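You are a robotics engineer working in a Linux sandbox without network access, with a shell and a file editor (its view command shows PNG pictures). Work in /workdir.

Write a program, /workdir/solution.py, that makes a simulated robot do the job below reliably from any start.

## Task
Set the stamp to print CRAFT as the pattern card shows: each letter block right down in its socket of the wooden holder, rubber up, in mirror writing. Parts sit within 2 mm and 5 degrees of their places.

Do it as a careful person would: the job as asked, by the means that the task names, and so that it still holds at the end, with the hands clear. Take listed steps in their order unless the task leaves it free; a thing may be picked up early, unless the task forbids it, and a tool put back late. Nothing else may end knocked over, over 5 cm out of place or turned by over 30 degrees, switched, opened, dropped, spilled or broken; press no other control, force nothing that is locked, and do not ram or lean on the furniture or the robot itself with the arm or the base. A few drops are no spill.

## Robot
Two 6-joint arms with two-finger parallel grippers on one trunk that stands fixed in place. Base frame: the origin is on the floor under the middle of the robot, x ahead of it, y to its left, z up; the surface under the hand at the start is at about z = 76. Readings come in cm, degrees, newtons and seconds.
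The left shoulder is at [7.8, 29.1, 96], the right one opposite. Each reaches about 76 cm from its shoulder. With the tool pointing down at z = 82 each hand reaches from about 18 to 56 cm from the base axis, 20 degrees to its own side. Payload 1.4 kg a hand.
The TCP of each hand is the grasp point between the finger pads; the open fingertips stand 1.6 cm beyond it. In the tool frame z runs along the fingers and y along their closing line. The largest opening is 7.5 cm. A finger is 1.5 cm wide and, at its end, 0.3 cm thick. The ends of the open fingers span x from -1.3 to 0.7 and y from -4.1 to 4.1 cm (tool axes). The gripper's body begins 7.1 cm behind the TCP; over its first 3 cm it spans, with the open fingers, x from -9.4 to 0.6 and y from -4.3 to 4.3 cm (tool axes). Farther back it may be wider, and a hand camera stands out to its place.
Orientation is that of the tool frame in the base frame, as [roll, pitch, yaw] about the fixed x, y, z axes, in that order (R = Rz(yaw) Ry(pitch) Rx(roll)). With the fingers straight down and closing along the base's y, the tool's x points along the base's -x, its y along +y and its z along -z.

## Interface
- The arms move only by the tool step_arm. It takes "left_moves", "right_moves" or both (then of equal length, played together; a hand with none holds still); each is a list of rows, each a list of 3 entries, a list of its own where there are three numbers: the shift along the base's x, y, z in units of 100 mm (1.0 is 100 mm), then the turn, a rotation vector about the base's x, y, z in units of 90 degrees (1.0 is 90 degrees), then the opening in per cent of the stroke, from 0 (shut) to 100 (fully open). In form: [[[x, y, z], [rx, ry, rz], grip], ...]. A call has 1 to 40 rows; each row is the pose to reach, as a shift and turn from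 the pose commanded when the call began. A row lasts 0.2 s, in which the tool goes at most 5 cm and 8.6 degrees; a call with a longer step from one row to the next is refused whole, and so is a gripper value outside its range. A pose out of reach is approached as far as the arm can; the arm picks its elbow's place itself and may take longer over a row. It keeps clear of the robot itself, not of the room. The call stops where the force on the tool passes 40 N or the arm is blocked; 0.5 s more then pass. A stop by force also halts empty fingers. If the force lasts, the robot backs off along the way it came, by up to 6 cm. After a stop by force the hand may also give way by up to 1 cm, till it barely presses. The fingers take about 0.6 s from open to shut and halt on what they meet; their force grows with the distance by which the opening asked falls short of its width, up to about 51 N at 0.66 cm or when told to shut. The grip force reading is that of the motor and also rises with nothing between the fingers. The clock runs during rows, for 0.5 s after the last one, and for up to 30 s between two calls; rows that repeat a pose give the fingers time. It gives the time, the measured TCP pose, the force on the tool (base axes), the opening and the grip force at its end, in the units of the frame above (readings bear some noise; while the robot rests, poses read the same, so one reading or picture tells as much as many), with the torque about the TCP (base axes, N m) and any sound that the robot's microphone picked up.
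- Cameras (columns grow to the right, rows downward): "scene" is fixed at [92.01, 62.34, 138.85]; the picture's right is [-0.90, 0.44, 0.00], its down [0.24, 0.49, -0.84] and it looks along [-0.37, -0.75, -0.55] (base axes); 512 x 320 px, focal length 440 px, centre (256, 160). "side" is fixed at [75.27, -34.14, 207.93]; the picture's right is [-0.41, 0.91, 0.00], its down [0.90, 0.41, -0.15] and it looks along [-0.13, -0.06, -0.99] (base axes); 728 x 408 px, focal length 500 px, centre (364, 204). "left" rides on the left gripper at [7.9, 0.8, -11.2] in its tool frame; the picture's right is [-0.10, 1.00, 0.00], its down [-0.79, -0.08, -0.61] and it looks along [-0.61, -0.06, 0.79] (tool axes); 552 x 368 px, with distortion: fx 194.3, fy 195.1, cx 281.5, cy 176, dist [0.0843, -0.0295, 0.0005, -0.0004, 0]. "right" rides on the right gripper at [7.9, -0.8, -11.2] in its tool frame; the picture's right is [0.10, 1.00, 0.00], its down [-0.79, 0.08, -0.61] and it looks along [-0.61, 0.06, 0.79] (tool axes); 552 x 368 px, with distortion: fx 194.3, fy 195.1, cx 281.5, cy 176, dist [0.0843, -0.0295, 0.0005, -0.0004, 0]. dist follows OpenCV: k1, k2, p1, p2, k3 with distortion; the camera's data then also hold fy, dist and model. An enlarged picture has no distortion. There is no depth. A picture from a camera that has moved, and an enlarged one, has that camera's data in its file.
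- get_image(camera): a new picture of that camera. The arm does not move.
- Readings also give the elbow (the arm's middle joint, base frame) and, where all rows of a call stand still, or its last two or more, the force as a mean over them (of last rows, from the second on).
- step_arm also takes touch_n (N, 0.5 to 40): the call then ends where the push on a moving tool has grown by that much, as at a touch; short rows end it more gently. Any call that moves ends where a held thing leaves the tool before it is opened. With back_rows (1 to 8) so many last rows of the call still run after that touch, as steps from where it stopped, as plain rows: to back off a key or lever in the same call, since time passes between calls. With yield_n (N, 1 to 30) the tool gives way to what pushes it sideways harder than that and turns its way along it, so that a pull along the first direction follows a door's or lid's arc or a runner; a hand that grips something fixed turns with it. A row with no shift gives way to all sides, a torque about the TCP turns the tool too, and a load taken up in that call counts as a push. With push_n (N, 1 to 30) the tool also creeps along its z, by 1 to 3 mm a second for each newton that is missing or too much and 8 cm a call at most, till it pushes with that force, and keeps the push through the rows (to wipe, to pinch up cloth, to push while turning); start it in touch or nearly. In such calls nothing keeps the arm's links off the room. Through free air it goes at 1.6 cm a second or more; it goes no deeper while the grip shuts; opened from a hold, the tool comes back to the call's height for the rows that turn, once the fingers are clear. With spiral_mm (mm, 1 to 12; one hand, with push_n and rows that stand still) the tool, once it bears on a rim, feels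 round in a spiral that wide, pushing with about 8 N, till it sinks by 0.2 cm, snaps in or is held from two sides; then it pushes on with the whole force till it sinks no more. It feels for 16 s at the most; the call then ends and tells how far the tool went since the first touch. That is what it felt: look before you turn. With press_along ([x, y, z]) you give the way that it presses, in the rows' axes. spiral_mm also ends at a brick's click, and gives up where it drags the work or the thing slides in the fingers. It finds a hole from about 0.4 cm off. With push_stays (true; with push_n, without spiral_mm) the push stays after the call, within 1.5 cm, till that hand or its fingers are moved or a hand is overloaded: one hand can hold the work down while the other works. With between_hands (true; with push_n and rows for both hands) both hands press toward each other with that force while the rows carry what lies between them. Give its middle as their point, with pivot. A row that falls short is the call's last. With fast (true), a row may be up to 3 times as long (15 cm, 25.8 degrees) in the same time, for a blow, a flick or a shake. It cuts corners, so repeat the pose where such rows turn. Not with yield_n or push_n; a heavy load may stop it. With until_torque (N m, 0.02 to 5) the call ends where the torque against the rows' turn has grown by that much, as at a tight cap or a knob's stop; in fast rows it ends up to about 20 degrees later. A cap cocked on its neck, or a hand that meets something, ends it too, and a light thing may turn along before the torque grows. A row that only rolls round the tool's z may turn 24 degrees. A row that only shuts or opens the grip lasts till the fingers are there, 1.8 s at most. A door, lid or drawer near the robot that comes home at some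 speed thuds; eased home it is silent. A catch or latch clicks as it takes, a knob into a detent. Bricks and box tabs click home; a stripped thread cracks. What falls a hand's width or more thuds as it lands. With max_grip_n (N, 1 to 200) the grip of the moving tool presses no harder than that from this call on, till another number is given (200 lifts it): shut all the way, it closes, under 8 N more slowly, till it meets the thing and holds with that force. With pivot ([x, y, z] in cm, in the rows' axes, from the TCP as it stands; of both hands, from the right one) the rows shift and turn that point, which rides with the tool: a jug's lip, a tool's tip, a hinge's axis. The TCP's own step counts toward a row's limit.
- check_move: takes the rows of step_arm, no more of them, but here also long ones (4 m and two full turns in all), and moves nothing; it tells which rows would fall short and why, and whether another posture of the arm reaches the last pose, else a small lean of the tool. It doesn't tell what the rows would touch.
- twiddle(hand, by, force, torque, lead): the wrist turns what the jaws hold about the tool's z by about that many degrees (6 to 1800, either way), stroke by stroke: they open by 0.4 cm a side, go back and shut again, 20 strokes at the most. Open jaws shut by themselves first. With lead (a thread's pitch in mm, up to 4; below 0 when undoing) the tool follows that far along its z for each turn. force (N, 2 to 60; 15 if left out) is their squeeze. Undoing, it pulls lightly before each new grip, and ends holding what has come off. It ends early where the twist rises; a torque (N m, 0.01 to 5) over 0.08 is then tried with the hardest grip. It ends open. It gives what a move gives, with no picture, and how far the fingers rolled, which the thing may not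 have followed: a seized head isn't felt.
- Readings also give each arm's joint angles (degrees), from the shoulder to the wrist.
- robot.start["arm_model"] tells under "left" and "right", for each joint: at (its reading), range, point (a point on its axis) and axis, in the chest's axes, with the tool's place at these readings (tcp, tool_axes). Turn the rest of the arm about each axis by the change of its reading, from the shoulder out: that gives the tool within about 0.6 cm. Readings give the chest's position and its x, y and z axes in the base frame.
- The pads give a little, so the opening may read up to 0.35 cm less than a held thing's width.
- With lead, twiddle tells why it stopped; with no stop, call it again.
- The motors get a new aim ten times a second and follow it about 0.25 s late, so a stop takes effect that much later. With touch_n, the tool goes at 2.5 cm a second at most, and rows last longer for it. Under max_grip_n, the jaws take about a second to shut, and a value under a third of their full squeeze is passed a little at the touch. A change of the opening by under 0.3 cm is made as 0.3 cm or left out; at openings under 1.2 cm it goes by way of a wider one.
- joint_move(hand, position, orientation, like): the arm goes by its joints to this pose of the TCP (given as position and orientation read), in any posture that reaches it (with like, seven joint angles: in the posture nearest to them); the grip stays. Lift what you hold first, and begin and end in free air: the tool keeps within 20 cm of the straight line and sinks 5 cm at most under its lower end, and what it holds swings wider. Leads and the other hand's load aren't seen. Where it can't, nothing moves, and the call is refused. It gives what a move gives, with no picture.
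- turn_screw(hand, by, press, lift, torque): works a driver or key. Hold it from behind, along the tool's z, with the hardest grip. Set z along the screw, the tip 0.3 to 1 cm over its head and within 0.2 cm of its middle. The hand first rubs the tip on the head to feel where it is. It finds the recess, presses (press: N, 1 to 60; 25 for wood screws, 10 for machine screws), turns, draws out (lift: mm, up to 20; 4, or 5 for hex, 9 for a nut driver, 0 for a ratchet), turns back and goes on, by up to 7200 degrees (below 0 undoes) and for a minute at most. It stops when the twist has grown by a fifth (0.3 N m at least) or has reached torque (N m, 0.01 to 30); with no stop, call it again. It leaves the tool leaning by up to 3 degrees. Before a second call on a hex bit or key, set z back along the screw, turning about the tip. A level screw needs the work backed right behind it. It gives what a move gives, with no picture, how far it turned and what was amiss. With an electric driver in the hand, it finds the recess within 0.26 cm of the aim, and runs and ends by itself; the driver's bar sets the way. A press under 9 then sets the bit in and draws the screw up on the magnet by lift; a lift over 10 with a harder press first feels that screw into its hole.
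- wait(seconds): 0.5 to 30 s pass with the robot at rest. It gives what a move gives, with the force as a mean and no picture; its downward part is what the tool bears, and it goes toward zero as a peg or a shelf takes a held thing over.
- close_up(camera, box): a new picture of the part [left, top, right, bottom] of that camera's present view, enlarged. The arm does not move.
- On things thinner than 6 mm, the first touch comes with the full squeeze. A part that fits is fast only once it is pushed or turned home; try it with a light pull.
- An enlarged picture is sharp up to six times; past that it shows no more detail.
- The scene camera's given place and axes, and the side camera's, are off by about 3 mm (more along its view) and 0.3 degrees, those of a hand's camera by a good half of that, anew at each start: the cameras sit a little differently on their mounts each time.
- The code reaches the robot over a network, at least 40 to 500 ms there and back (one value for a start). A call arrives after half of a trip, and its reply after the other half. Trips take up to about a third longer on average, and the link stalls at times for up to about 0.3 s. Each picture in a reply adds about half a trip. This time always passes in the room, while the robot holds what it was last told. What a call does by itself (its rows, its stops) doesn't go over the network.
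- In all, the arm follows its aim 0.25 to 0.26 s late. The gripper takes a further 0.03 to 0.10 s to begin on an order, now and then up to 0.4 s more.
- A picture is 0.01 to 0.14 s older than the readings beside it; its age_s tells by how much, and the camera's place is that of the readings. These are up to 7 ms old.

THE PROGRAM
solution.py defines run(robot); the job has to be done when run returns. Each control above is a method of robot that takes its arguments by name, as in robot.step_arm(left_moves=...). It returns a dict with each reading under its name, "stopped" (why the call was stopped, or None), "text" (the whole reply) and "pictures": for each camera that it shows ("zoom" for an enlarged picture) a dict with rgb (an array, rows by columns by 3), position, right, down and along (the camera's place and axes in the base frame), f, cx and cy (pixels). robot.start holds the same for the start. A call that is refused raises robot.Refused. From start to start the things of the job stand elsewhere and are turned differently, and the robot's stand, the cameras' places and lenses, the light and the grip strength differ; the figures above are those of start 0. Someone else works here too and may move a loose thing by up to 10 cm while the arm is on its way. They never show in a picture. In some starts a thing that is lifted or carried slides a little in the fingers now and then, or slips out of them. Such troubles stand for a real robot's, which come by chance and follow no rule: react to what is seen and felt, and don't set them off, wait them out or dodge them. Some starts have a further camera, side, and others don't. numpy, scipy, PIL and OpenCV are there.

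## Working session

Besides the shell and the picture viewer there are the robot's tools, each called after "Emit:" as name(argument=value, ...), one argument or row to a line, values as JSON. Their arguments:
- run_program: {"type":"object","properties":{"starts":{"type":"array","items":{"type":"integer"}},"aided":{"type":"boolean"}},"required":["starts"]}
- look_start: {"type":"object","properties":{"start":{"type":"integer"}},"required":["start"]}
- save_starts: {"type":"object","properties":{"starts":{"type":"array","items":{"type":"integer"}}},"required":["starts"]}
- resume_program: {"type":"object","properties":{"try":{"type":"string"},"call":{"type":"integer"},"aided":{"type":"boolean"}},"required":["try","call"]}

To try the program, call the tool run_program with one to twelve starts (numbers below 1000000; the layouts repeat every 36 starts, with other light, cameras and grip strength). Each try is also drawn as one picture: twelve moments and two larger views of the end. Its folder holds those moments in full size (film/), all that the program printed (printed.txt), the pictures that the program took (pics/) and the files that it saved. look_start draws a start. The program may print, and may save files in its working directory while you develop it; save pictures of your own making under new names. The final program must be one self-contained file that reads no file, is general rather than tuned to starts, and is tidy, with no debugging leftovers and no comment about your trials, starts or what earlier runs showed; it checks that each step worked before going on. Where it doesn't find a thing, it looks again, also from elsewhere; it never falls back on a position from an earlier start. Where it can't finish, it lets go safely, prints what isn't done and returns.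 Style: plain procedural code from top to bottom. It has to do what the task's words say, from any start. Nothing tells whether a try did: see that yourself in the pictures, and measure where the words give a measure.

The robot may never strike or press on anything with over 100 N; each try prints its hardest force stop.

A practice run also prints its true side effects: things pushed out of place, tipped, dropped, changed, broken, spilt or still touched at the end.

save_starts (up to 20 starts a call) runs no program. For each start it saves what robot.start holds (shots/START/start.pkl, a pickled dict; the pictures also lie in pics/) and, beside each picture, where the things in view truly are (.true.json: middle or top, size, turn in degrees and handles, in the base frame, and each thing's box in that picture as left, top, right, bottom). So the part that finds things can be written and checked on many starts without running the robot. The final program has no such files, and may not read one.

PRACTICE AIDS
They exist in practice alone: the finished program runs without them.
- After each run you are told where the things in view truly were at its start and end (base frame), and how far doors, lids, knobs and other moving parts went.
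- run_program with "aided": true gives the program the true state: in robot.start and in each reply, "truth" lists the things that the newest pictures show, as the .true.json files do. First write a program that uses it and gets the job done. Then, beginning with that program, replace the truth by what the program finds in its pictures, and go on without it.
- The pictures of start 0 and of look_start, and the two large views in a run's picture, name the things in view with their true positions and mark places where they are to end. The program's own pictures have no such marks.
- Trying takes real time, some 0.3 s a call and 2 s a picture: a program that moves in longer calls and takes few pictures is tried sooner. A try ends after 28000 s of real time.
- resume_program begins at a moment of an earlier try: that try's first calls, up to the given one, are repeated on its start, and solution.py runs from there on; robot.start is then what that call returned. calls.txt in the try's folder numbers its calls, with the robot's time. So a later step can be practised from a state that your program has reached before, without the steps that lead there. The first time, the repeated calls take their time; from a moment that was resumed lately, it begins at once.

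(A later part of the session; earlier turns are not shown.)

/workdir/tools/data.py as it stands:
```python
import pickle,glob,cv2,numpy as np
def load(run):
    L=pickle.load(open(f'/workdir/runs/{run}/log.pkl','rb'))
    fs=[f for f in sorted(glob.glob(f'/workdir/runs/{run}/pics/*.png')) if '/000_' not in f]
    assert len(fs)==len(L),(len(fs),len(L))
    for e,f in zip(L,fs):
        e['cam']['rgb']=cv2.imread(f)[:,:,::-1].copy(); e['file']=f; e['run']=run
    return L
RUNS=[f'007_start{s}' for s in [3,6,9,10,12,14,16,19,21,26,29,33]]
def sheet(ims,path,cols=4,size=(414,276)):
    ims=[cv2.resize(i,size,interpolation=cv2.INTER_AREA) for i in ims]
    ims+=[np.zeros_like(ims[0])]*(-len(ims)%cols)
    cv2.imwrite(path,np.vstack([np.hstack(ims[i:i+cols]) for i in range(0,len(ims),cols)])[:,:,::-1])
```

View /workdir/out/a.png

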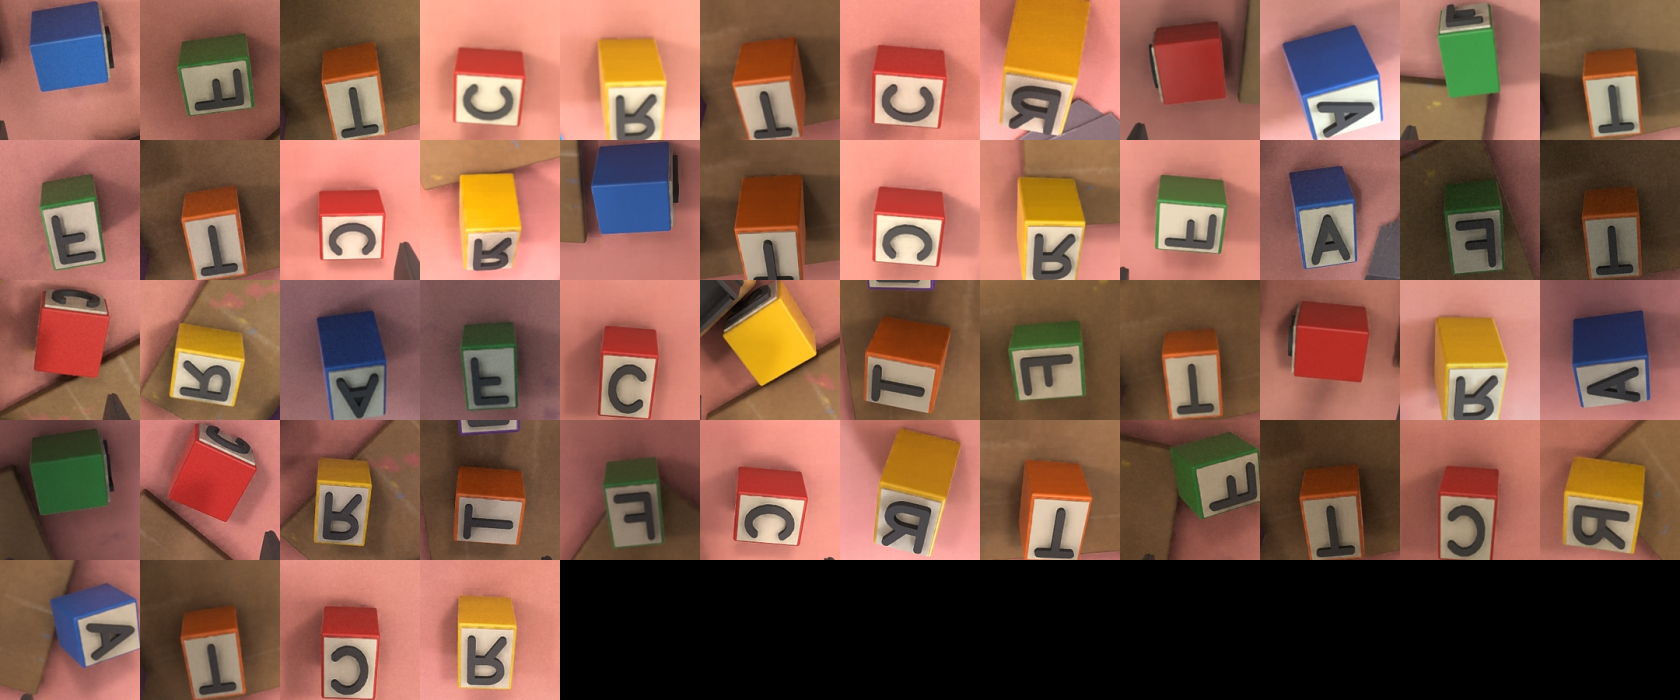

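```bash
cd /workdir; mkdir -p src; cat > src/10_geometry.py <<'E'
# ---------------------------------------------------------------- frames

def turn(axis, degrees):
    """Rotation matrices about an axis, for one angle or an array of them."""
    vectors = np.multiply.outer(np.radians(degrees), np.asarray(axis, float))
    return Rotation.from_rotvec(vectors.reshape(-1, 3)).as_matrix().reshape(vectors.shape + (3,))


def frame(rotation=np.eye(3), place=(0, 0, 0)):
    """4 x 4 poses from rotations and places."""
    shape = np.broadcast_shapes(np.shape(rotation)[:-2], np.shape(place)[:-1])
    pose = np.zeros(shape + (4, 4))
    pose[..., :3, :3], pose[..., :3, 3], pose[..., 3, 3] = rotation, place, 1
    return pose


def carry(pose, points):
    """Points of a frame, given in the frame that its pose is given in."""
    return points @ np.swapaxes(pose[..., :3, :3], -1, -2) + pose[..., None, :3, 3]


def shifted(pose, shift):
    return frame(pose[..., :3, :3], pose[..., :3, 3] + shift)


def nudged(pose, steps):
    """A pose shifted by steps[:3] and turned about its own origin by steps[3:] (degrees)."""
    spin = Rotation.from_rotvec(steps[..., 3:], degrees=True).as_matrix()
    return frame(spin @ pose[..., :3, :3], pose[..., :3, 3] + steps[..., :3])


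def difference(pose, origin):
    """The step that nudges origin into pose."""
    spin = Rotation.from_matrix(pose[..., :3, :3] @ np.swapaxes(origin[..., :3, :3], -1, -2))
    return np.concatenate([pose[..., :3, 3] - origin[..., :3, 3], spin.as_rotvec(degrees=True)], -1)


def corners(half_x, half_y, low, high):
    return np.array(list(itertools.product((-half_x, half_x), (-half_y, half_y), (low, high))))


def ramp(value, zero, one):
    return np.clip((value - zero) / (one - zero), 0, 1)


E
cat > src/00_head.py <<'E'
import itertools

import cv2
import numpy as np
from numpy.linalg import inv, norm
from scipy.spatial.transform import Rotation

X, Y, Z = np.eye(3)
TABLE = 76.0
TABLE_TINT = np.array([1.0, 0.63, 0.57])
BODY = np.array([1.1, 1.4, 1.4])
EDGE_RADIUS = 0.08
PAD = np.array([0.98, 1.28, 1.52])
LETTER_TOP = 1.67
PITCH = 2.76
RIM = 3.1
SOCKET_DEPTH = 1.1
# hue from, hue to, least saturation
COLOURS = {"C": (-8, 11, 0.58), "R": (33, 56, 0.62), "A": (209, 243, 0.38), "F": (75, 150, 0.27),
           "T": (13, 28, 0.70), "E": (250, 305, 0.35)}
GLYPHS = {}
E
cat > src/20_vision.py <<'E'
# ---------------------------------------------------------------- pictures

def make_view(picture, camera, balance):
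    """An undistorted picture with its camera's pose and its colours as hue, saturation, value."""
    rgb = cv2.GaussianBlur(picture["rgb"].astype(np.float32), (0, 0), 0.7) * np.float32(balance / 255)
    hue, saturation, value = cv2.split(cv2.cvtColor(cv2.GaussianBlur(rgb, (0, 0), 0.7), cv2.COLOR_RGB2HSV))
    return {"rgb": rgb, "hue": (hue + 30) % 360 - 30, "saturation": saturation, "value": value,
            "camera": camera, "f": picture["f"], "centre": np.array([picture["cx"], picture["cy"]]) - 0.5}


def project(view, points):
    local = carry(inv(view["camera"]), points)
    return local[..., :2] / np.maximum(local[..., 2:], 0.1) * view["f"] + view["centre"]


def on_level(view, pixels, height):
    """Where the rays through these pixels meet the level plane at that height."""
    flat = (np.asarray(pixels) - view["centre"]) / view["f"]
    rays = np.concatenate([flat, np.ones_like(flat[..., :1])], -1) @ view["camera"][:3, :3].T
    eye = view["camera"][:3, 3]
    return eye + rays * ((height - eye[2]) / np.minimum(rays[..., 2:], -0.02))


def sample(image, pixels, outside=0.0):
    flat = np.float32(pixels).reshape(-1, pixels.shape[-2], 2)
    values = cv2.remap(np.float32(image), flat, None, cv2.INTER_LINEAR, borderValue=(outside,) * 3)
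    return values.reshape(pixels.shape[:-1] + image.shape[2:])


def cover(view, solids, margin):
    """Mask of what convex solids, each given by its corners, cover in a view."""
    mask = np.zeros(view["hue"].shape, np.uint8)
    for points in solids:
        hull = cv2.convexHull(np.int32(np.round(project(view, points))))
        cv2.fillConvexPoly(mask, hull, 1)
        cv2.polylines(mask, [hull], True, 1, 2 * margin + 1)
    return mask


def coloured(view, letter):
    """How much each pixel looks like the body of that letter's block, from 0 to 1."""
    low, high, least = COLOURS[letter]
    return (ramp(view["hue"], low - 2, low + 2) * ramp(view["hue"], high + 2, high - 2)
            * ramp(view["saturation"], least - 0.05, least + 0.05) * ramp(view["value"], 0.05, 0.1))


def neutral(view):
    """How much each pixel looks like the cream pad or the grey rubber."""
    pink = ramp(abs(view["hue"]), 25, 15)
    return ramp(view["saturation"], 0.36 - 0.1 * pink, 0.26 - 0.1 * pink)


def dark(view):
    """How much each pixel looks like the holder's black sockets."""
    level = np.percentile(view["value"], 85)
    return ramp(view["value"], 0.62 * level, 0.45 * level) * ramp(view["saturation"], 0.45, 0.33)


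# ---------------------------------------------------------------- fitting outlines

def outline(view, points, radius):
    """Points along the outline of a convex solid: in space, in the picture, and their outward normals."""
    pixels = project(view, points)
    hull = cv2.convexHull(np.float32(pixels), returnPoints=False).ravel()
    places, normals = [], []
    for a, b in zip(hull, np.roll(hull, -1)):
        along = pixels[b] - pixels[a]
        length = norm(along)
        for share in np.linspace(3, length - 3, int(np.clip(length / 4, 0, 60))) / length:
            places.append(points[a] + share * (points[b] - points[a]))
            normals.append([along[1] / length, -along[0] / length])
    places, normals = np.reshape(places, (-1, 3)), np.reshape(normals, (-1, 2))
    depth = (places - view["camera"][:3, 3]) @ view["camera"][:3, 2]
    return places, project(view, places) + normals * (radius * view["f"] / depth)[:, None], normals


def edge_offsets(view, inside, pixels, normals, reach):
    """How far along each normal the part's edge lies, and whether one is there."""
    offsets = np.arange(-reach - 3, reach + 3.1, 0.5)
    line = pixels[:, None] + offsets[:, None] * normals[:, None]
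    aside = normals[:, None, ::-1] * [1.2, -1.2]
    rgb = sum(sample(view["rgb"], line + k * aside) for k in (-1, 0, 1))
    member = sum(sample(inside, line + k * aside) for k in (-1, 0, 1)) / 3
    slope = norm(rgb[:, 7:-5] - rgb[:, 5:-7], axis=2)
    within, beyond = member[:, 1:-11], member[:, 11:-1]
    merit = slope * within * (1.15 - beyond)
    best = merit.argmax(1)[:, None]
    weight = slope ** 3 * (abs(np.arange(slope.shape[1]) - best) <= 2) + 1e-12
    found = (np.take_along_axis(merit, best, 1) > 0.03) & (np.take_along_axis(within, best, 1) > 0.5)
    seen = ((line[:, [0, -1]] > 1) & (line[:, [0, -1]] < np.array(inside.shape[::-1]) - 2)).all((1, 2))
    return (weight * offsets[6:-6]).sum(1) / weight.sum(1), found[:, 0], seen


def fit_outline(view, pose, parts, hidden, spread, reach):
    """Refine a pose until the outlines of its parts lie on the picture's edges.

    A part is (corners, edge radius, map of its colour, corners of what covers it). Returns the
    pose and the share of the visible outline that found its edge.
    """
    prior, share = pose, 0.0
    for reach in np.ceil(np.maximum(reach * np.array([1, 1, 0.6, 0.4, 0.2, 0, 0]), 2)):
        slopes, gaps, total = [], [], 0
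        for points, radius, inside, covers in parts:
            places, pixels, normals = outline(view, carry(pose, points), radius)
            if len(places) == 0:
                continue
            gap, found, seen = edge_offsets(view, inside, pixels, normals, reach)
            seen &= sample(hidden | cover(view, [carry(pose, c) for c in covers], 2), pixels) < 0.5
            total += seen.sum()
            moved = carry(nudged(pose, np.eye(6) * 0.01) @ inv(pose), places)
            slope = ((project(view, moved) - project(view, places)) * normals).sum(2).T / 0.01
            slopes.append(slope[found & seen])
            gaps.append(gap[found & seen])
        if sum(map(len, gaps)) < 12:
            return pose, 0.0
        slopes, gaps = np.vstack(slopes), np.concatenate(gaps)
        stiffness, step = np.diag(1 / np.square(spread)), np.zeros(6)
        for width in reach * np.array([1, 0.6, 0.4, 0.3]):
            weighted = slopes.T / (1 + ((gaps - slopes @ step) / width) ** 2) ** 2 / reach
            step = np.linalg.solve(weighted @ slopes + stiffness,
                                   weighted @ gaps + stiffness @ difference(prior, pose))
        pose = nudged(pose, step)
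        share = (abs(gaps - slopes @ step) < 1).sum() / total
    return pose, share


# ---------------------------------------------------------------- blocks

def face_points(half, spacing):
    """Evenly spread points on a box: places, normals and the area that each stands for."""
    places, normals = [], []
    for axis, sign in itertools.product(range(3), (-1, 1)):
        counts = np.where(np.arange(3) == axis, 1, np.ceil(2 * half / spacing)).astype(int)
        grid = np.stack(np.meshgrid(*[(np.arange(n) + 0.5) / n * 2 - 1 for n in counts]), -1).reshape(-1, 3)
        grid[:, axis] = sign
        places.append(grid * half)
        normals.append(np.tile(np.eye(3)[axis] * sign * 4 * half.prod() / half[axis] / len(grid), (len(grid), 1)))
    return np.vstack(places), np.vstack(normals)


def block_model(spacing):
    """Sample points of a block, with normals as long as their area: body, pad face, rubber's sides."""
    places, normals = face_points(BODY, spacing)
    normals[places[:, 2] == BODY[2]] = 0
    pad, pad_normals = face_points(PAD, spacing * 0.6)
    top = pad[:, 2] == PAD[2]
    sides, side_normals = face_points(np.array([0.85, 1.15, 0.13]), spacing * 0.6)
    upright = side_normals[:, 2] == 0
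    return ((places, normals), (pad[top], pad_normals[top]),
            (sides[upright] + Z * (LETTER_TOP - 0.13), side_normals[upright]))


def ink(letter, points):
    """How much of the letter lies at these points of the pad."""
    strokes = [np.linspace(a, b, 12) for line in GLYPHS.get(letter, [[(0,0),(0,0)]]) for a, b in zip(line, line[1:])]
    distance = norm(points[:, None, :2] - np.vstack(strokes), axis=2).min(1)
    return ramp(distance, 0.28, 0.1)


def block_scores(view, maps, letter, poses, spacing):
    """For each pose: how much of the picture it explains (cm2 at the block) and how well its letter matches."""
    eyes = carry(inv(poses), view["camera"][None, :3, 3])
    score = 0
    for kind, (places, normals) in enumerate(block_model(spacing)):
        rays = eyes - places
        area = np.maximum((rays * normals).sum(2), 0) / norm(rays, axis=2) ** 3
        if kind == 2:
            crossing = places + rays * ((BODY[2] - places[:, 2]) / np.minimum(rays[..., 2], -1e-3))[..., None]
            area *= (abs(crossing[..., :2]) > BODY[:2]).any(2) * (rays[..., 2] < 0.3 * norm(rays, axis=2))
        pixels = project(view, carry(poses, places))
        score = score + (area * sample(maps[min(kind, 1)], pixels)).sum(1)
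        if kind == 1:
            shade = sample(view["value"], project(view, carry(poses, places + Z * 0.08)))
            shade -= shade.mean(1, keepdims=True)
            glyph = ink(letter, places)
            glyph -= glyph.mean()
            match = -(shade @ glyph) / (norm(shade, axis=1) * norm(glyph) + 1e-6) * (area.sum(1) > 0)
            score = score + 0.6 * match * area.sum(1) * (letter in GLYPHS)
    return score * np.mean(norm(eyes, axis=2)) ** 2, match


def block_parts(view, letter, pose):
    """The parts of a block whose outlines can be seen."""
    letter_box = corners(0.75, 1.05, PAD[2], LETTER_TOP)
    pad = corners(PAD[0], PAD[1], BODY[2], PAD[2])
    inner = BODY - EDGE_RADIUS
    body = corners(inner[0], inner[1], -inner[2], inner[2])
    eye = carry(inv(pose), view["camera"][None, :3, 3])[0]
    if eye[2] - PAD[2] < 0.15 * norm(eye):
        return [(body, EDGE_RADIUS, coloured(view, letter), [])]
    return [(body, EDGE_RADIUS, coloured(view, letter), [pad, letter_box]), (pad, 0, neutral(view), [letter_box])]


def search(score_of, poses, spread, keep):
    """The best of these poses after a random local search round the most promising ones."""
    dice = np.random.default_rng(0)
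    poses = poses[np.argsort(-score_of(poses))[:keep]]
    for width in (1, 1, 0.7, 0.5, 0.35, 0.25):
        steps = dice.normal(size=(len(poses) * 40, 6)) * spread * width
        steps[::40] = 0
        tries = nudged(np.repeat(poses, 40, 0), steps)
        scores = score_of(tries).reshape(-1, 40)
        poses = tries.reshape(-1, 40, 4, 4)[np.arange(len(poses)), scores.argmax(1)]
        poses = poses[np.argsort(-scores.max(1))[:max(2, int(0.7 * len(poses)))]]
    return poses[0]


def fit_block(view, letter, guesses, hidden, spread):
    """The block's pose in a view, starting from guesses, with measures of how sure it is."""
    body, pale = coloured(view, letter), neutral(view)
    maps = [(2 * body - 1) * (1 - hidden), (1.7 * pale - 1) * (1 - hidden)]
    pose = search(lambda poses: block_scores(view, maps, letter, poses, 0.4)[0], guesses, spread, 10)
    reach = 0.25 * view["f"] / norm(pose[:3, 3] - view["camera"][:3, 3])
    twins = frame(np.array([turn(X, a) @ turn(Z, b) for a in (0, 90, 180, 270) for b in (0, 180)]))
    for _ in range(2):
        pose, share = fit_outline(view, pose, block_parts(view, letter, pose), hidden, [1, 1, 1, 6, 6, 10], reach)
        scores, matches = block_scores(view, maps, letter, pose @ twins, 0.15)
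        best = scores.argmax()
        pose = pose @ twins[best]
        if best < 2:
            break
    faces = np.sort(scores.reshape(4, 2).max(1))
    return {"pose": pose, "share": share, "score": scores[best], "face": faces[-1] - faces[-2],
            "match": matches[best], "turn": matches[best] - matches[best ^ 1]}


def resting_poses(places):
    """Every way in which a block can rest at these places."""
    rests = [turn(X, 0), turn(X, 90), turn(X, -90), turn(Y, 90), turn(Y, -90), turn(X, 180)]
    turns = np.array([turn(Z, yaw) @ rest for rest in rests for yaw in range(0, 360, 15)])
    return frame(turns[None], np.asarray(places)[:, None]).reshape(-1, 4, 4)


def blobs(mask, least):
    """Middle and area of the connected parts of a mask, the largest first."""
    _, _, stats, middles = cv2.connectedComponentsWithStats(np.uint8(mask))
    found = [(middles[i], stats[i, cv2.CC_STAT_AREA]) for i in range(1, len(stats))]
    return sorted([b for b in found if b[1] >= least], key=lambda b: -b[1])


def find_block(view, letter, hidden):
    """The best fit of a letter's block that rests anywhere in a close view, or None."""
    fits = []
    mask = cv2.morphologyEx(np.uint8(coloured(view, letter) > 0.5), cv2.MORPH_OPEN, np.ones((5, 5)))
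    for middle, area in blobs(mask, 60)[:3]:
        place = on_level(view, middle, TABLE + 1.8)
        if 0.8 < area * (norm(place - view["camera"][:3, 3]) / view["f"]) ** 2 < 30:
            around = place + [(0, 0, 0), (0.7, 0, 0), (-0.7, 0, 0), (0, 0.7, 0), (0, -0.7, 0)]
            fits.append(fit_block(view, letter, resting_poses(around), hidden, [0.25, 0.25, 0.4, 4, 4, 6]))
    return max(fits, key=lambda fit: fit["score"] * fit["share"], default=None)


E
cat > tools/t_block.py <<'E'
import sys,time; sys.path.insert(0,'/workdir/tools')
from data import *
for f in ['00_head','10_geometry','20_vision']: exec(open(f'/workdir/src/{f}.py').read())
LET={'red':'C','yellow':'R','blue':'A','green':'F','orange':'T','purple':'E'}
def campose(c): return frame(Rotation.from_matrix(np.array([c['right'],c['down'],c['along']]).T).as_matrix(),c['position'])
def balance(im):
    hsv=cv2.cvtColor(im.astype(np.float32)/255,cv2.COLOR_RGB2HSV); h=(hsv[...,0]+30)%360-30
    m=(abs(h)<20)&(hsv[...,1]>.22)&(hsv[...,1]<.6)&(hsv[...,2]>.3)
    t=np.median(im[m],0); g=TABLE_TINT/t; return g/g.max()
def views(run):
    L=load(run); B={e['hand']:balance(e['cam']['rgb']) for e in L if e['tag']=='near'}
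    for e in L: e['view']=make_view(e['cam'],campose(e['cam']),B[e['hand']])
    return L
def draw(view,pose,solids,k=2,half=110):
    im=cv2.resize((np.clip(view['rgb'],0,1)*255).astype(np.uint8),None,fx=k,fy=k,interpolation=cv2.INTER_CUBIC)
    for s in solids:
        p=(project(view,carry(pose,s))+.5)*k-.5
        cv2.polylines(im,[cv2.convexHull(np.int32(p*16))],True,(0,255,255),1,cv2.LINE_AA,4)
    if half is None: return im
    c=np.clip(((project(view,pose[None,:3,3])[0])*k).astype(int),0,[im.shape[1]-1,im.shape[0]-1]); h=int(half*k)
    return cv2.copyMakeBorder(im,h,h,h,h,0)[c[1]:c[1]+2*h,c[0]:c[0]+2*h].copy()
BS=[corners(1.1,1.4,-1.4,1.4),corners(.98,1.28,1.52,1.52)]
if __name__=='__main__':
    np.set_printoptions(precision=2,suppress=True,linewidth=170)
    tiles=[];rect={}
    for run in RUNS:
        for e in views(run):
            w=e['tag'].split()
            if w[0]==sys.argv[1] and len(w)>2 and w[1] in LET:
                v=e['view'];t0=time.time();r=find_block(v,LET[w[1]],np.zeros(v['hue'].shape,np.uint8));t=e['truth'][' '.join(w[1:])]
                if r is None: print(run,e['tag'],'none'); continue
                P=r['pose'];yaw=np.degrees(np.arctan2(P[1,0],P[0,0]));dy=(yaw-t['yaw']+180)%360-180;tilt=np.degrees(np.arccos(P[2,2]))
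                bad=abs(tilt-t['tilt'])>10 or (abs(dy)>10 and t['tilt']<45) or r['share']<.6
                if bad or len(sys.argv)>2: print(len(tiles),run[9:],e['hand'][0],w[1],P[:3,3]-t['centre'],'dyaw %.0f tilt %.0f/%d'%(dy,tilt,t['tilt']),' '.join('%s %.2f'%(k,r[k]) for k in r if k!='pose'),'%.1fs'%(time.time()-t0))
                if bad or sys.argv[1]=='hover': tiles.append(draw(v,P,BS,2,2.8*v['f']/norm(P[:3,3]-v['camera'][:3,3])))
                if t['tilt']==0 and r['share']>.6:
                    if abs(dy)>90: P=P@frame(turn(Z,180))
                    g=np.stack(np.meshgrid(np.linspace(-1.1,1.1,221),np.linspace(1.4,-1.4,281),[LETTER_TOP]),-1)[:,:,0]
                    a=sample(v['value'],project(v,carry(P,g))); rect.setdefault(w[1],[]).append(a/np.percentile(a,90))
    if tiles: sheet(tiles[:60],'/workdir/out/a.png',10,(175,175))
    im=np.hstack([np.clip(np.mean(rect[k],0)*230,0,255).astype(np.uint8) for k in LET if k in rect]); cv2.imwrite('/workdir/out/b.png',cv2.resize(im,None,fx=1.5,fy=1.5))
E
python3 tools/t_block.py hover
```

```text
0 3 l blue [-0.03 -0.39 -0.14] dyaw -177 tilt 173/90 share 0.78 score 7.96 face 0.08 match 0.00 turn 0.00 0.1s
1 3 l green [-0.46 -0.48 -0.6 ] dyaw -178 tilt 3/0 share 0.72 score 2.97 face 8.06 match 0.23 turn 0.00 0.2s
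3 3 r red [ 0.02  0.15 -0.58] dyaw -177 tilt 2/0 share 1.00 score 6.00 face 8.57 match -0.15 turn 0.00 0.1s
5 6 l blue [ 0.3  -0.62 -0.32] dyaw -176 tilt 29/19 share 0.61 score 4.23 face 10.13 match 0.25 turn 0.00 0.1s
7 6 l orange [ 0.15 -0.87  0.17] dyaw -177 tilt 0/0 share 0.90 score 6.28 face 7.83 match 0.27 turn 0.00 0.1s
8 6 r red [-0.27 -0.49 -0.31] dyaw -179 tilt 4/0 share 1.00 score 5.91 face 7.63 match -0.16 turn -0.00 0.1s
9 6 r yellow [-0.39 -0.17 -0.36] dyaw -180 tilt 5/0 share 0.85 score 6.57 face 5.34 match 0.21 turn -0.00 0.1s
10 9 l red [-0.66 -0.86 -0.58] dyaw 89 tilt 169/90 share 0.87 score 9.51 face 0.33 match -0.00 turn 0.00 0.1s
11 9 l blue [ 0.72 -0.55 -0.88] dyaw 180 tilt 2/0 share 0.81 score 7.51 face 6.59 match 0.23 turn -0.00 0.1s
13 9 l orange [ 0.16 -0.74 -0.61] dyaw -180 tilt 2/0 share 0.74 score 5.15 face 8.93 match 0.28 turn 0.00 0.1s
007_start10 hover blue letter block none
007_start10 hover green letter block none
14 10 l orange [-0.18 -0.46 -0.16] dyaw -177 tilt 3/0 share 0.84 score 5.12 face 8.82 match 0.29 turn 0.00 0.1s
17 12 l blue [ 0.5  -0.5   0.25] dyaw -0 tilt 178/90 share 0.74 score 8.26 face 0.04 match 0.00 turn 0.00 0.1s
21 12 r green [ 0.41 -0.1  -0.28] dyaw 180 tilt 2/0 share 0.75 score 4.53 face 7.80 match 0.23 turn 0.00 0.1s
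23 14 l green [-0.04  0.67 -0.23] dyaw -91 tilt 3/0 share 0.51 score 2.92 face 5.91 match 0.11 turn -0.00 0.1s
25 14 r red [ 0.15  1.39 -0.22] dyaw 178 tilt 168/90 share 0.91 score 7.99 face 0.52 match -0.00 turn 0.00 0.1s
27 16 l blue [ 0.51 -0.42  0.11] dyaw 179 tilt 3/0 share 0.88 score 6.23 face 6.62 match 0.29 turn -0.00 0.1s
30 16 r yellow [ 0.16  0.5  -0.31] dyaw -52 tilt 175/90 share 0.64 score 7.89 face 0.31 match -0.00 turn 0.00 0.1s
31 16 r orange [ 0.27  0.28 -0.43] dyaw -180 tilt 2/0 share 0.83 score 7.38 face 7.79 match 0.30 turn -0.00 0.1s
34 19 l orange [-0.19 -0.92  0.01] dyaw 178 tilt 2/0 share 0.74 score 4.91 face 8.98 match 0.28 turn 0.00 0.1s
35 19 r red [0.17 0.31 0.11] dyaw -180 tilt 179/90 share 1.00 score 9.07 face 0.24 match 0.00 turn 0.00 0.1s
36 19 r yellow [ 0.61 -0.01 -0.05] dyaw -178 tilt 4/0 share 0.67 score 5.93 face 7.31 match 0.18 turn 0.00 0.1s
37 21 l blue [-0.03  0.02 -0.68] dyaw -178 tilt 5/0 share 1.00 score 7.33 face 7.15 match 0.24 turn 0.00 0.1s
38 21 l green [-0.48 -0.46 -0.11] dyaw 3 tilt 172/90 share 0.73 score 7.57 face 0.05 match -0.00 turn 0.00 0.1s
40 21 r yellow [-0.15 -0.42  2.02] dyaw -89 tilt 3/0 share 0.52 score 1.15 face 5.55 match 0.20 turn -0.00 0.1s
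42 26 l green [-0.74  0.65  2.29] dyaw -89 tilt 15/0 share 0.49 score 0.86 face 5.92 match 0.21 turn -0.00 0.1s
45 26 r orange [0.12 0.71 0.48] dyaw 180 tilt 1/0 share 0.93 score 6.09 face 8.13 match 0.26 turn 0.00 0.1s
46 29 l blue [-0.   -0.05  0.84] dyaw -178 tilt 8/0 share 0.60 score 2.73 face 8.39 match 0.33 turn 0.00 0.1s
51 33 l blue [ 0.36 -0.64 -0.53] dyaw -179 tilt 27/24 share 0.85 score 5.48 face 8.15 match 0.27 turn -0.00 0.1s
52 33 l green [ 0.02 -1.5  -0.6 ] dyaw -177 tilt 21/0 share 0.62 score 3.90 face 8.83 match 0.25 turn 0.00 0.1s
53 33 l orange [ 0.08 -0.62 -0.  ] dyaw -178 tilt 1/0 share 0.81 score 4.99 face 8.65 match 0.29 turn -0.00 0.1s
54 33 r red [ 0.61 -0.54 -0.32] dyaw 93 tilt 4/0 share 0.58 score 3.67 face 6.51 match -0.08 turn 0.00 0.1s
55 33 r yellow [ 0.06 -0.56  0.05] dyaw -178 tilt 3/0 share 0.87 score 5.25 face 8.05 match 0.19 turn -0.00 0.1s
```

View /workdir/out/a.png

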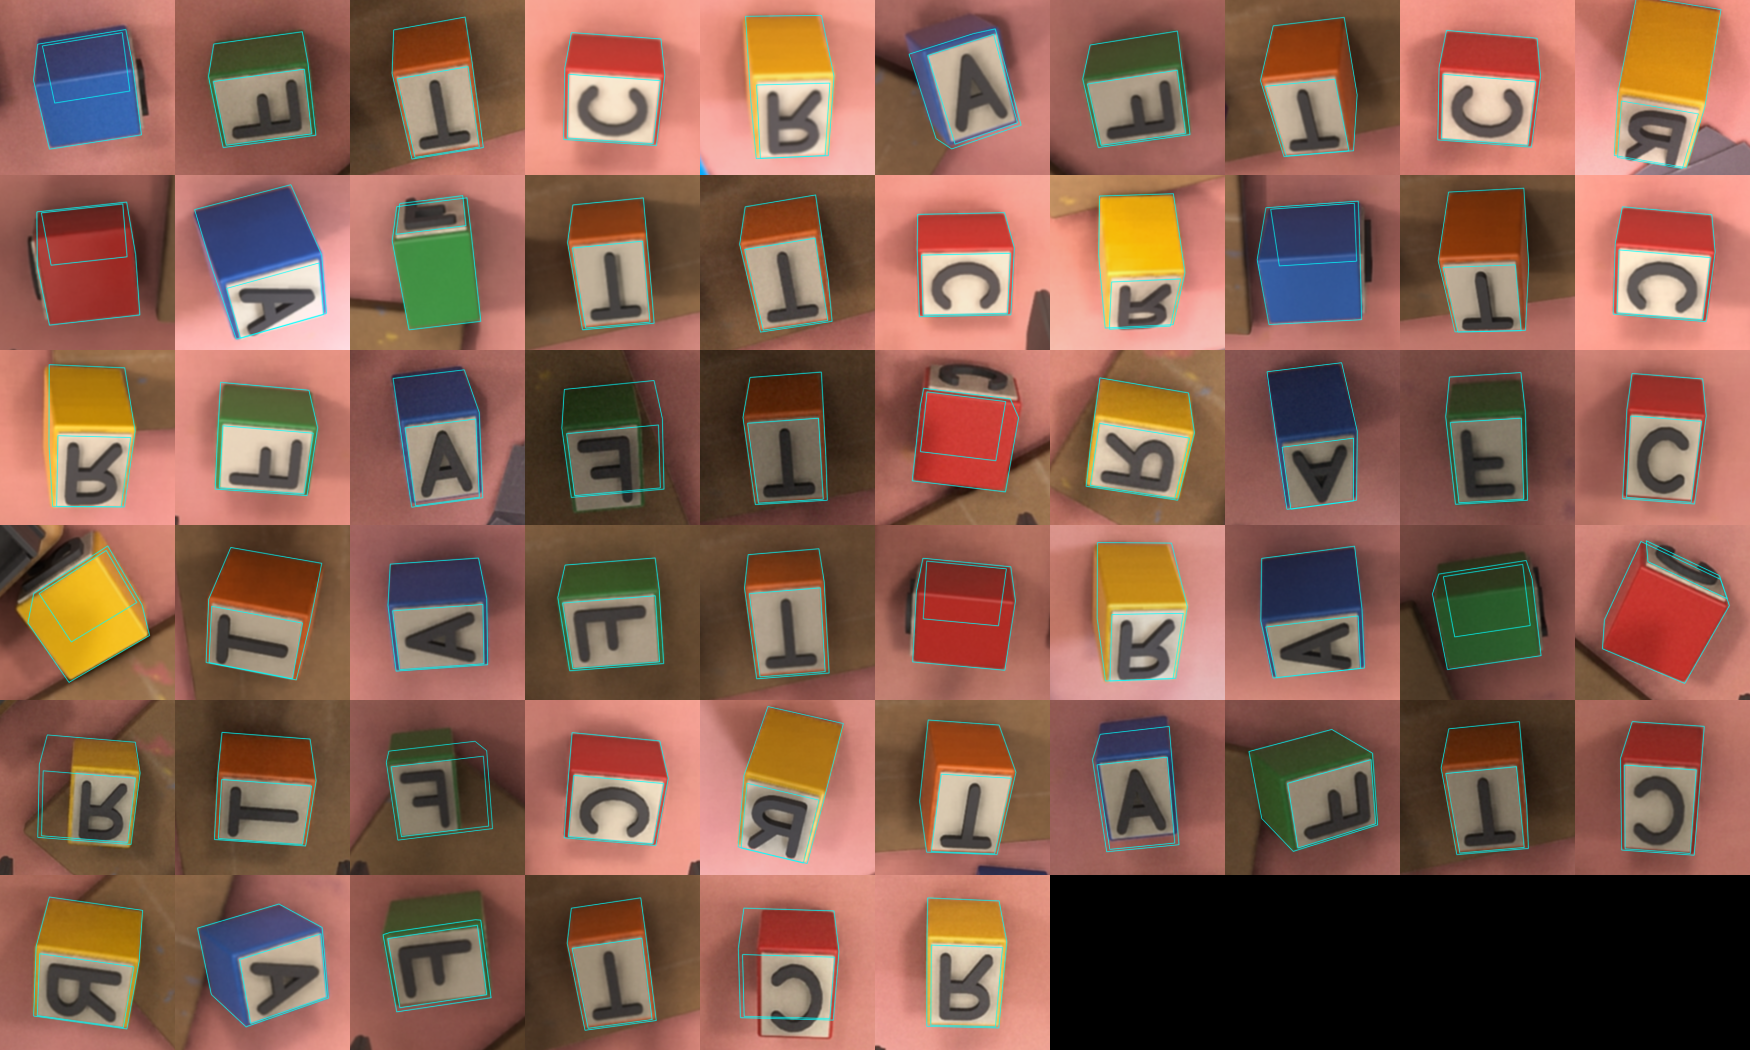

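View /workdir/out/b.png

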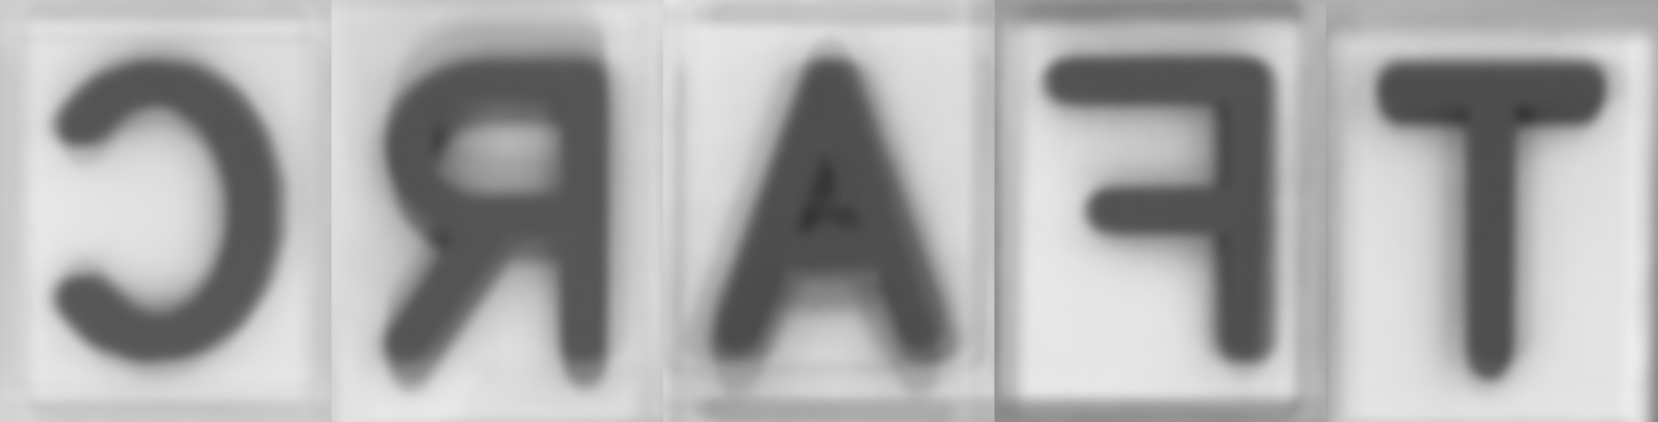

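```bash
cd /workdir; python3 - <<'E'
import re
s=open('src/20_vision.py').read()
i=s.index('# ---------------------------------------------------------------- blocks')
s=s[:i]+'''# ---------------------------------------------------------------- blocks

def window(view, place, size):
    """A small square view, 96 pixels and that many cm wide, round a place."""
    scale = 96 / (size * view["f"] / norm(place - view["camera"][:3, 3]))
    shift = 47.5 - scale * project(view, place[None])[0]
    warp = np.array([[scale, 0, shift[0]], [0, scale, shift[1]]])
    small = {key: cv2.warpAffine(view[key], warp, (96, 96), flags=cv2.INTER_NEAREST, borderValue=float(key == "hidden"))
             for key in ("hue", "saturation", "value", "hidden")}
    return {**small, "camera": view["camera"], "f": view["f"] * scale, "centre": view["centre"] * scale + shift}


def letter_strokes(letter):
    """The corners of each straight stroke of a raised letter."""
    strokes = []
    for line in GLYPHS[letter]:
        for a, b in zip(line, line[1:]):
            box = corners(norm(np.subtract(b, a)) / 2 + 0.1, 0.16, PAD[2], LETTER_TOP)
            heading = np.degrees(np.arctan2(b[1] - a[1], b[0] - a[0]))
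            strokes.append(carry(frame(turn(Z, heading), [(a[0] + b[0]) / 2, (a[1] + b[1]) / 2, 0]), box))
    return strokes


def paint_block(view, poses, strokes):
    """For each pose a picture of the block: 1 for its body, 2 for its pad, 3 for its letter."""
    solids = np.array([BODY_CORNERS * 0.98, PAD_CORNERS] + strokes)
    pixels = np.int32(16 * project(view, carry(poses, solids.reshape(-1, 3)))).reshape(len(poses), -1, 8, 2)
    facing = carry(inv(poses), view["camera"][None, :3, 3])[:, 0, 2] > BODY[2]
    labels = np.zeros((len(poses),) + view["hue"].shape, np.uint8)
    for label, shapes, front in zip(labels, pixels, facing):
        for i in range(len(solids))[::1 if front else -1]:
            cv2.fillConvexPoly(label, cv2.convexHull(shapes[i]), min(i + 1, 3), cv2.LINE_8, 4)
    return labels


def block_scores(view, maps, poses, strokes=()):
    """How much of the picture a block in each pose explains."""
    labels = paint_block(view, poses, list(strokes)).reshape(len(poses), -1)
    return sum((labels == kind + 1) @ fitness.ravel() for kind, fitness in enumerate(maps))


def letter_match(view, letter, pose):
    """Correlation between the pad's brightness and the letter, or 0 where the pad can't be seen."""
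    label = paint_block(view, pose[None], letter_strokes(letter))[0] * (view["hidden"] == 0)
    face = cv2.erode(np.uint8(label >= 2), np.ones((3, 3))) > 0
    if (label[face] == 2).sum() < 20 or (label[face] == 3).sum() < 20:
        return 0.0
    return float(np.corrcoef(view["value"][face], label[face] == 2)[0, 1])


def block_parts(view, letter, pose):
    """The parts of a block whose outlines can be seen."""
    letter_box = corners(0.75, 1.0, PAD[2], LETTER_TOP)
    body = BODY_CORNERS - EDGE_RADIUS * np.sign(BODY_CORNERS)
    eye = carry(inv(pose), view["camera"][None, :3, 3])[0]
    parts = [(body, EDGE_RADIUS, coloured(view, letter), [PAD_CORNERS, letter_box] if eye[2] > BODY[2] else [])]
    if eye[2] - PAD[2] > 0.15 * norm(eye):
        parts.append((PAD_CORNERS, 0, neutral(view), [letter_box]))
    return parts


def search(score_of, poses, spread, keep):
    """The best poses after a random local search round the most promising of these."""
    dice = np.random.default_rng(0)
    poses = poses[np.argsort(-score_of(poses))[:keep]]
    for width in (1, 1, 0.8, 0.6, 0.5, 0.4, 0.3, 0.2):
        steps = dice.normal(size=(len(poses) * 25, 6)) * spread * width
        steps[::25] = 0
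        tries = nudged(np.repeat(poses, 25, 0), steps)
        scores = score_of(tries).reshape(-1, 25)
        poses = tries.reshape(-1, 25, 4, 4)[np.arange(len(poses)), scores.argmax(1)]
        poses = poses[np.argsort(-scores.max(1))[:max(4, int(0.8 * len(poses)))]]
    return poses


def fit_block(view, letter, guesses):
    """The block's pose in a view, starting from guesses, with measures of how sure it is."""
    middle = np.median(guesses[:, :3, 3], 0)
    small = window(view, middle, 7.5)
    body, pale = coloured(small, letter), neutral(small)
    level = np.percentile(small["value"], 70)
    rubber = ramp(small["value"], 0.65 * level, 0.45 * level) * (1 - body)
    maps = [np.float32((fitness - 0.5) * (1 - small["hidden"]) * 2 * (7.5 / 96) ** 2)
            for fitness in (body, np.maximum(pale, 0.6 * rubber), np.maximum(pale, rubber))]
    reach = 0.25 * view["f"] / norm(middle - view["camera"][:3, 3])
    twins = frame(np.array([turn(X, a) @ turn(Z, b) for a in (0, 90, 180, 270) for b in (0, 180)]))
    fits = []
    for pose in search(lambda poses: block_scores(small, maps, poses), guesses, [0.15, 0.15, 0.4, 5, 5, 5], 14):
        for _ in range(2):
            pose, share = fit_outline(view, pose, block_parts(view, letter, pose), [1, 1, 1, 10, 10, 10], reach)
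            matches = np.array([letter_match(small, letter, twin) for twin in pose @ twins])
            scores = block_scores(small, maps, pose @ twins, letter_strokes(letter))
            faces = scores.reshape(4, 2).max(1)
            face = faces.argmax()
            best = 2 * face + (scores + matches)[2 * face:2 * face + 2].argmax()
            pose = pose @ twins[best]
            if face == 0:
                break
        fits.append({"pose": pose, "share": share, "score": scores[best], "face": faces[face] - np.sort(faces)[-2],
                     "match": matches[best], "turn": matches[best] - matches[best ^ 1]})
    return max(fits, key=merit)


def merit(fit):
    return fit["score"] + 3 * fit["share"] + 2 * fit["match"]


def resting_poses(view, letter, middle, height):
    """Every way in which a block can rest with its coloured sides centred on that pixel."""
    rests = [turn(X, 0), turn(X, 90), turn(X, -90), turn(Y, 90), turn(Y, -90), turn(X, 180)]
    place = on_level(view, middle, height)
    poses = frame(np.array([turn(Z, yaw) @ rest for rest in rests for yaw in range(0, 180, 10)]), place)
    small = window(view, place, 7.5)
    centres = np.array([np.argwhere(label == 1).mean(0)[::-1] for label in paint_block(small, poses, [])])
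    return shifted(poses, place - on_level(small, centres, height))


def blobs(mask, least):
    """Middle and area of the connected parts of a mask, the largest first."""
    _, _, stats, middles = cv2.connectedComponentsWithStats(np.uint8(mask))
    found = [(middles[i], stats[i, cv2.CC_STAT_AREA]) for i in range(1, len(stats))]
    return sorted([b for b in found if b[1] >= least], key=lambda b: -b[1])


def find_block(view, letter):
    """The best fit of a letter's block that rests anywhere in a close view, or None."""
    fits = []
    for middle, area in blobs((coloured(view, letter) > 0.5) & (view["hidden"] == 0), 60)[:3]:
        place = on_level(view, middle, TABLE + 1.8)
        if 0.8 < area * (norm(place - view["camera"][:3, 3]) / view["f"]) ** 2 < 30:
            fits.append(fit_block(view, letter, resting_poses(view, letter, middle, TABLE + 1.8)))
    return max(fits, key=merit, default=None)


'''
s=s.replace('def fit_outline(view, pose, parts, hidden, spread, reach):','def fit_outline(view, pose, parts, spread, reach):').replace('sample(hidden | cover','sample(view["hidden"] | cover')
s=s.replace('''            "camera": camera, "f"''','''            "hidden": np.zeros(hue.shape, np.uint8), "camera": camera, "f"''')
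open('src/20_vision.py','w').write(s)
s=open('src/00_head.py').read()
s=s.replace('GLYPHS = {}','''GLYPHS = {
    "C": [[(-0.55, 0.58), (-0.3, 0.8), (0, 0.85), (0.3, 0.7), (0.52, 0.35), (0.57, 0), (0.52, -0.35), (0.3, -0.7),
           (0, -0.85), (-0.3, -0.8), (-0.55, -0.58)]],
    "R": [[(0.58, -0.85), (0.58, 0.85), (-0.1, 0.85), (-0.45, 0.7), (-0.58, 0.4), (-0.45, 0.1), (-0.1, -0.03),
           (0.58, -0.03)], [(-0.05, -0.05), (-0.58, -0.85)]],
    "A": [[(-0.6, -0.85), (0, 0.85), (0.6, -0.85)], [(-0.38, -0.28), (0.38, -0.28)]],
    "F": [[(0.56, -0.85), (0.56, 0.85), (-0.6, 0.85)], [(0.56, 0), (-0.33, 0)]],
    "T": [[(-0.6, 0.85), (0.6, 0.85)], [(0, 0.85), (0, -0.85)]],
    "E": [[(-0.6, -0.85), (0.56, -0.85), (0.56, 0.85), (-0.6, 0.85)], [(0.56, 0), (-0.33, 0)]],
    "P": [[(0.58, -0.85), (0.58, 0.85), (-0.1, 0.85), (-0.45, 0.7), (-0.58, 0.4), (-0.45, 0.1), (-0.1, -0.03),
           (0.58, -0.03)]],
}
BODY_CORNERS = np.array(list(itertools.product((-1, 1), repeat=3))) * BODY
PAD_CORNERS = np.array(list(itertools.product((-PAD[0], PAD[0]), (-PAD[1], PAD[1]), (BODY[2], PAD[2]))))
''')
open('src/00_head.py','w').write(s)
s=open('tools/t_block.py').read()
s=s.replace(",np.zeros(v['hue'].shape,np.uint8))",")").replace("or r['share']<.6","or r['share']<.6 or t['tilt']>45")
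open('tools/t_block.py','w').write(s)
E
python3 tools/t_block.py hover
```

```text
0 3 l blue [-0.03 -0.39 -0.14] dyaw 3 tilt 92/90 share 0.78 score 8.40 face 0.38 match 0.00 turn 0.00 0.1s
5 6 l blue [ 0.29 -0.62 -0.31] dyaw 4 tilt 29/19 share 0.61 score 6.48 face 12.81 match 0.90 turn 0.68 0.1s
10 9 l red [-0.66 -0.81 -0.47] dyaw -125 tilt 87/90 share 0.95 score 8.96 face 0.02 match 0.00 turn 0.00 0.1s
12 9 l green [ 0.52 -0.72 -0.58] dyaw 0 tilt 90/90 share 0.98 score 7.70 face 3.64 match 0.90 turn 0.58 0.1s
007_start10 hover blue letter block none
14 10 l green [-0.02 -0.58 -0.11] dyaw 3 tilt 18/0 share 0.78 score 4.99 face 10.70 match 0.71 turn 0.71 0.1s
18 12 l blue [ 0.42 -0.45  0.35] dyaw 1 tilt 89/90 share 0.74 score 10.12 face 0.95 match 0.73 turn 0.23 0.1s
26 14 r red [-0.13  1.09 -0.03] dyaw 57 tilt 91/90 share 0.86 score 8.26 face 2.50 match 0.86 turn 0.40 0.1s
31 16 r yellow [0.06 0.09 0.09] dyaw 37 tilt 90/90 share 0.67 score 9.11 face 2.87 match 0.70 turn -0.03 0.1s
36 19 r red [0.18 0.31 0.08] dyaw 0 tilt 91/90 share 1.00 score 9.41 face 0.24 match 0.00 turn 0.00 0.1s
39 21 l green [-0.48 -0.46 -0.11] dyaw 3 tilt 93/90 share 0.73 score 8.22 face 0.12 match 0.00 turn 0.00 0.1s
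40 21 r red [ 0.6   0.98 -0.15] dyaw 105 tilt 92/90 share 0.97 score 8.94 face 2.88 match 0.87 turn 0.34 0.1s
53 33 l green [ 0.31 -1.63 -1.33] dyaw 1 tilt 20/0 share 0.67 score 5.37 face 10.24 match 0.80 turn 0.86 0.1s
```

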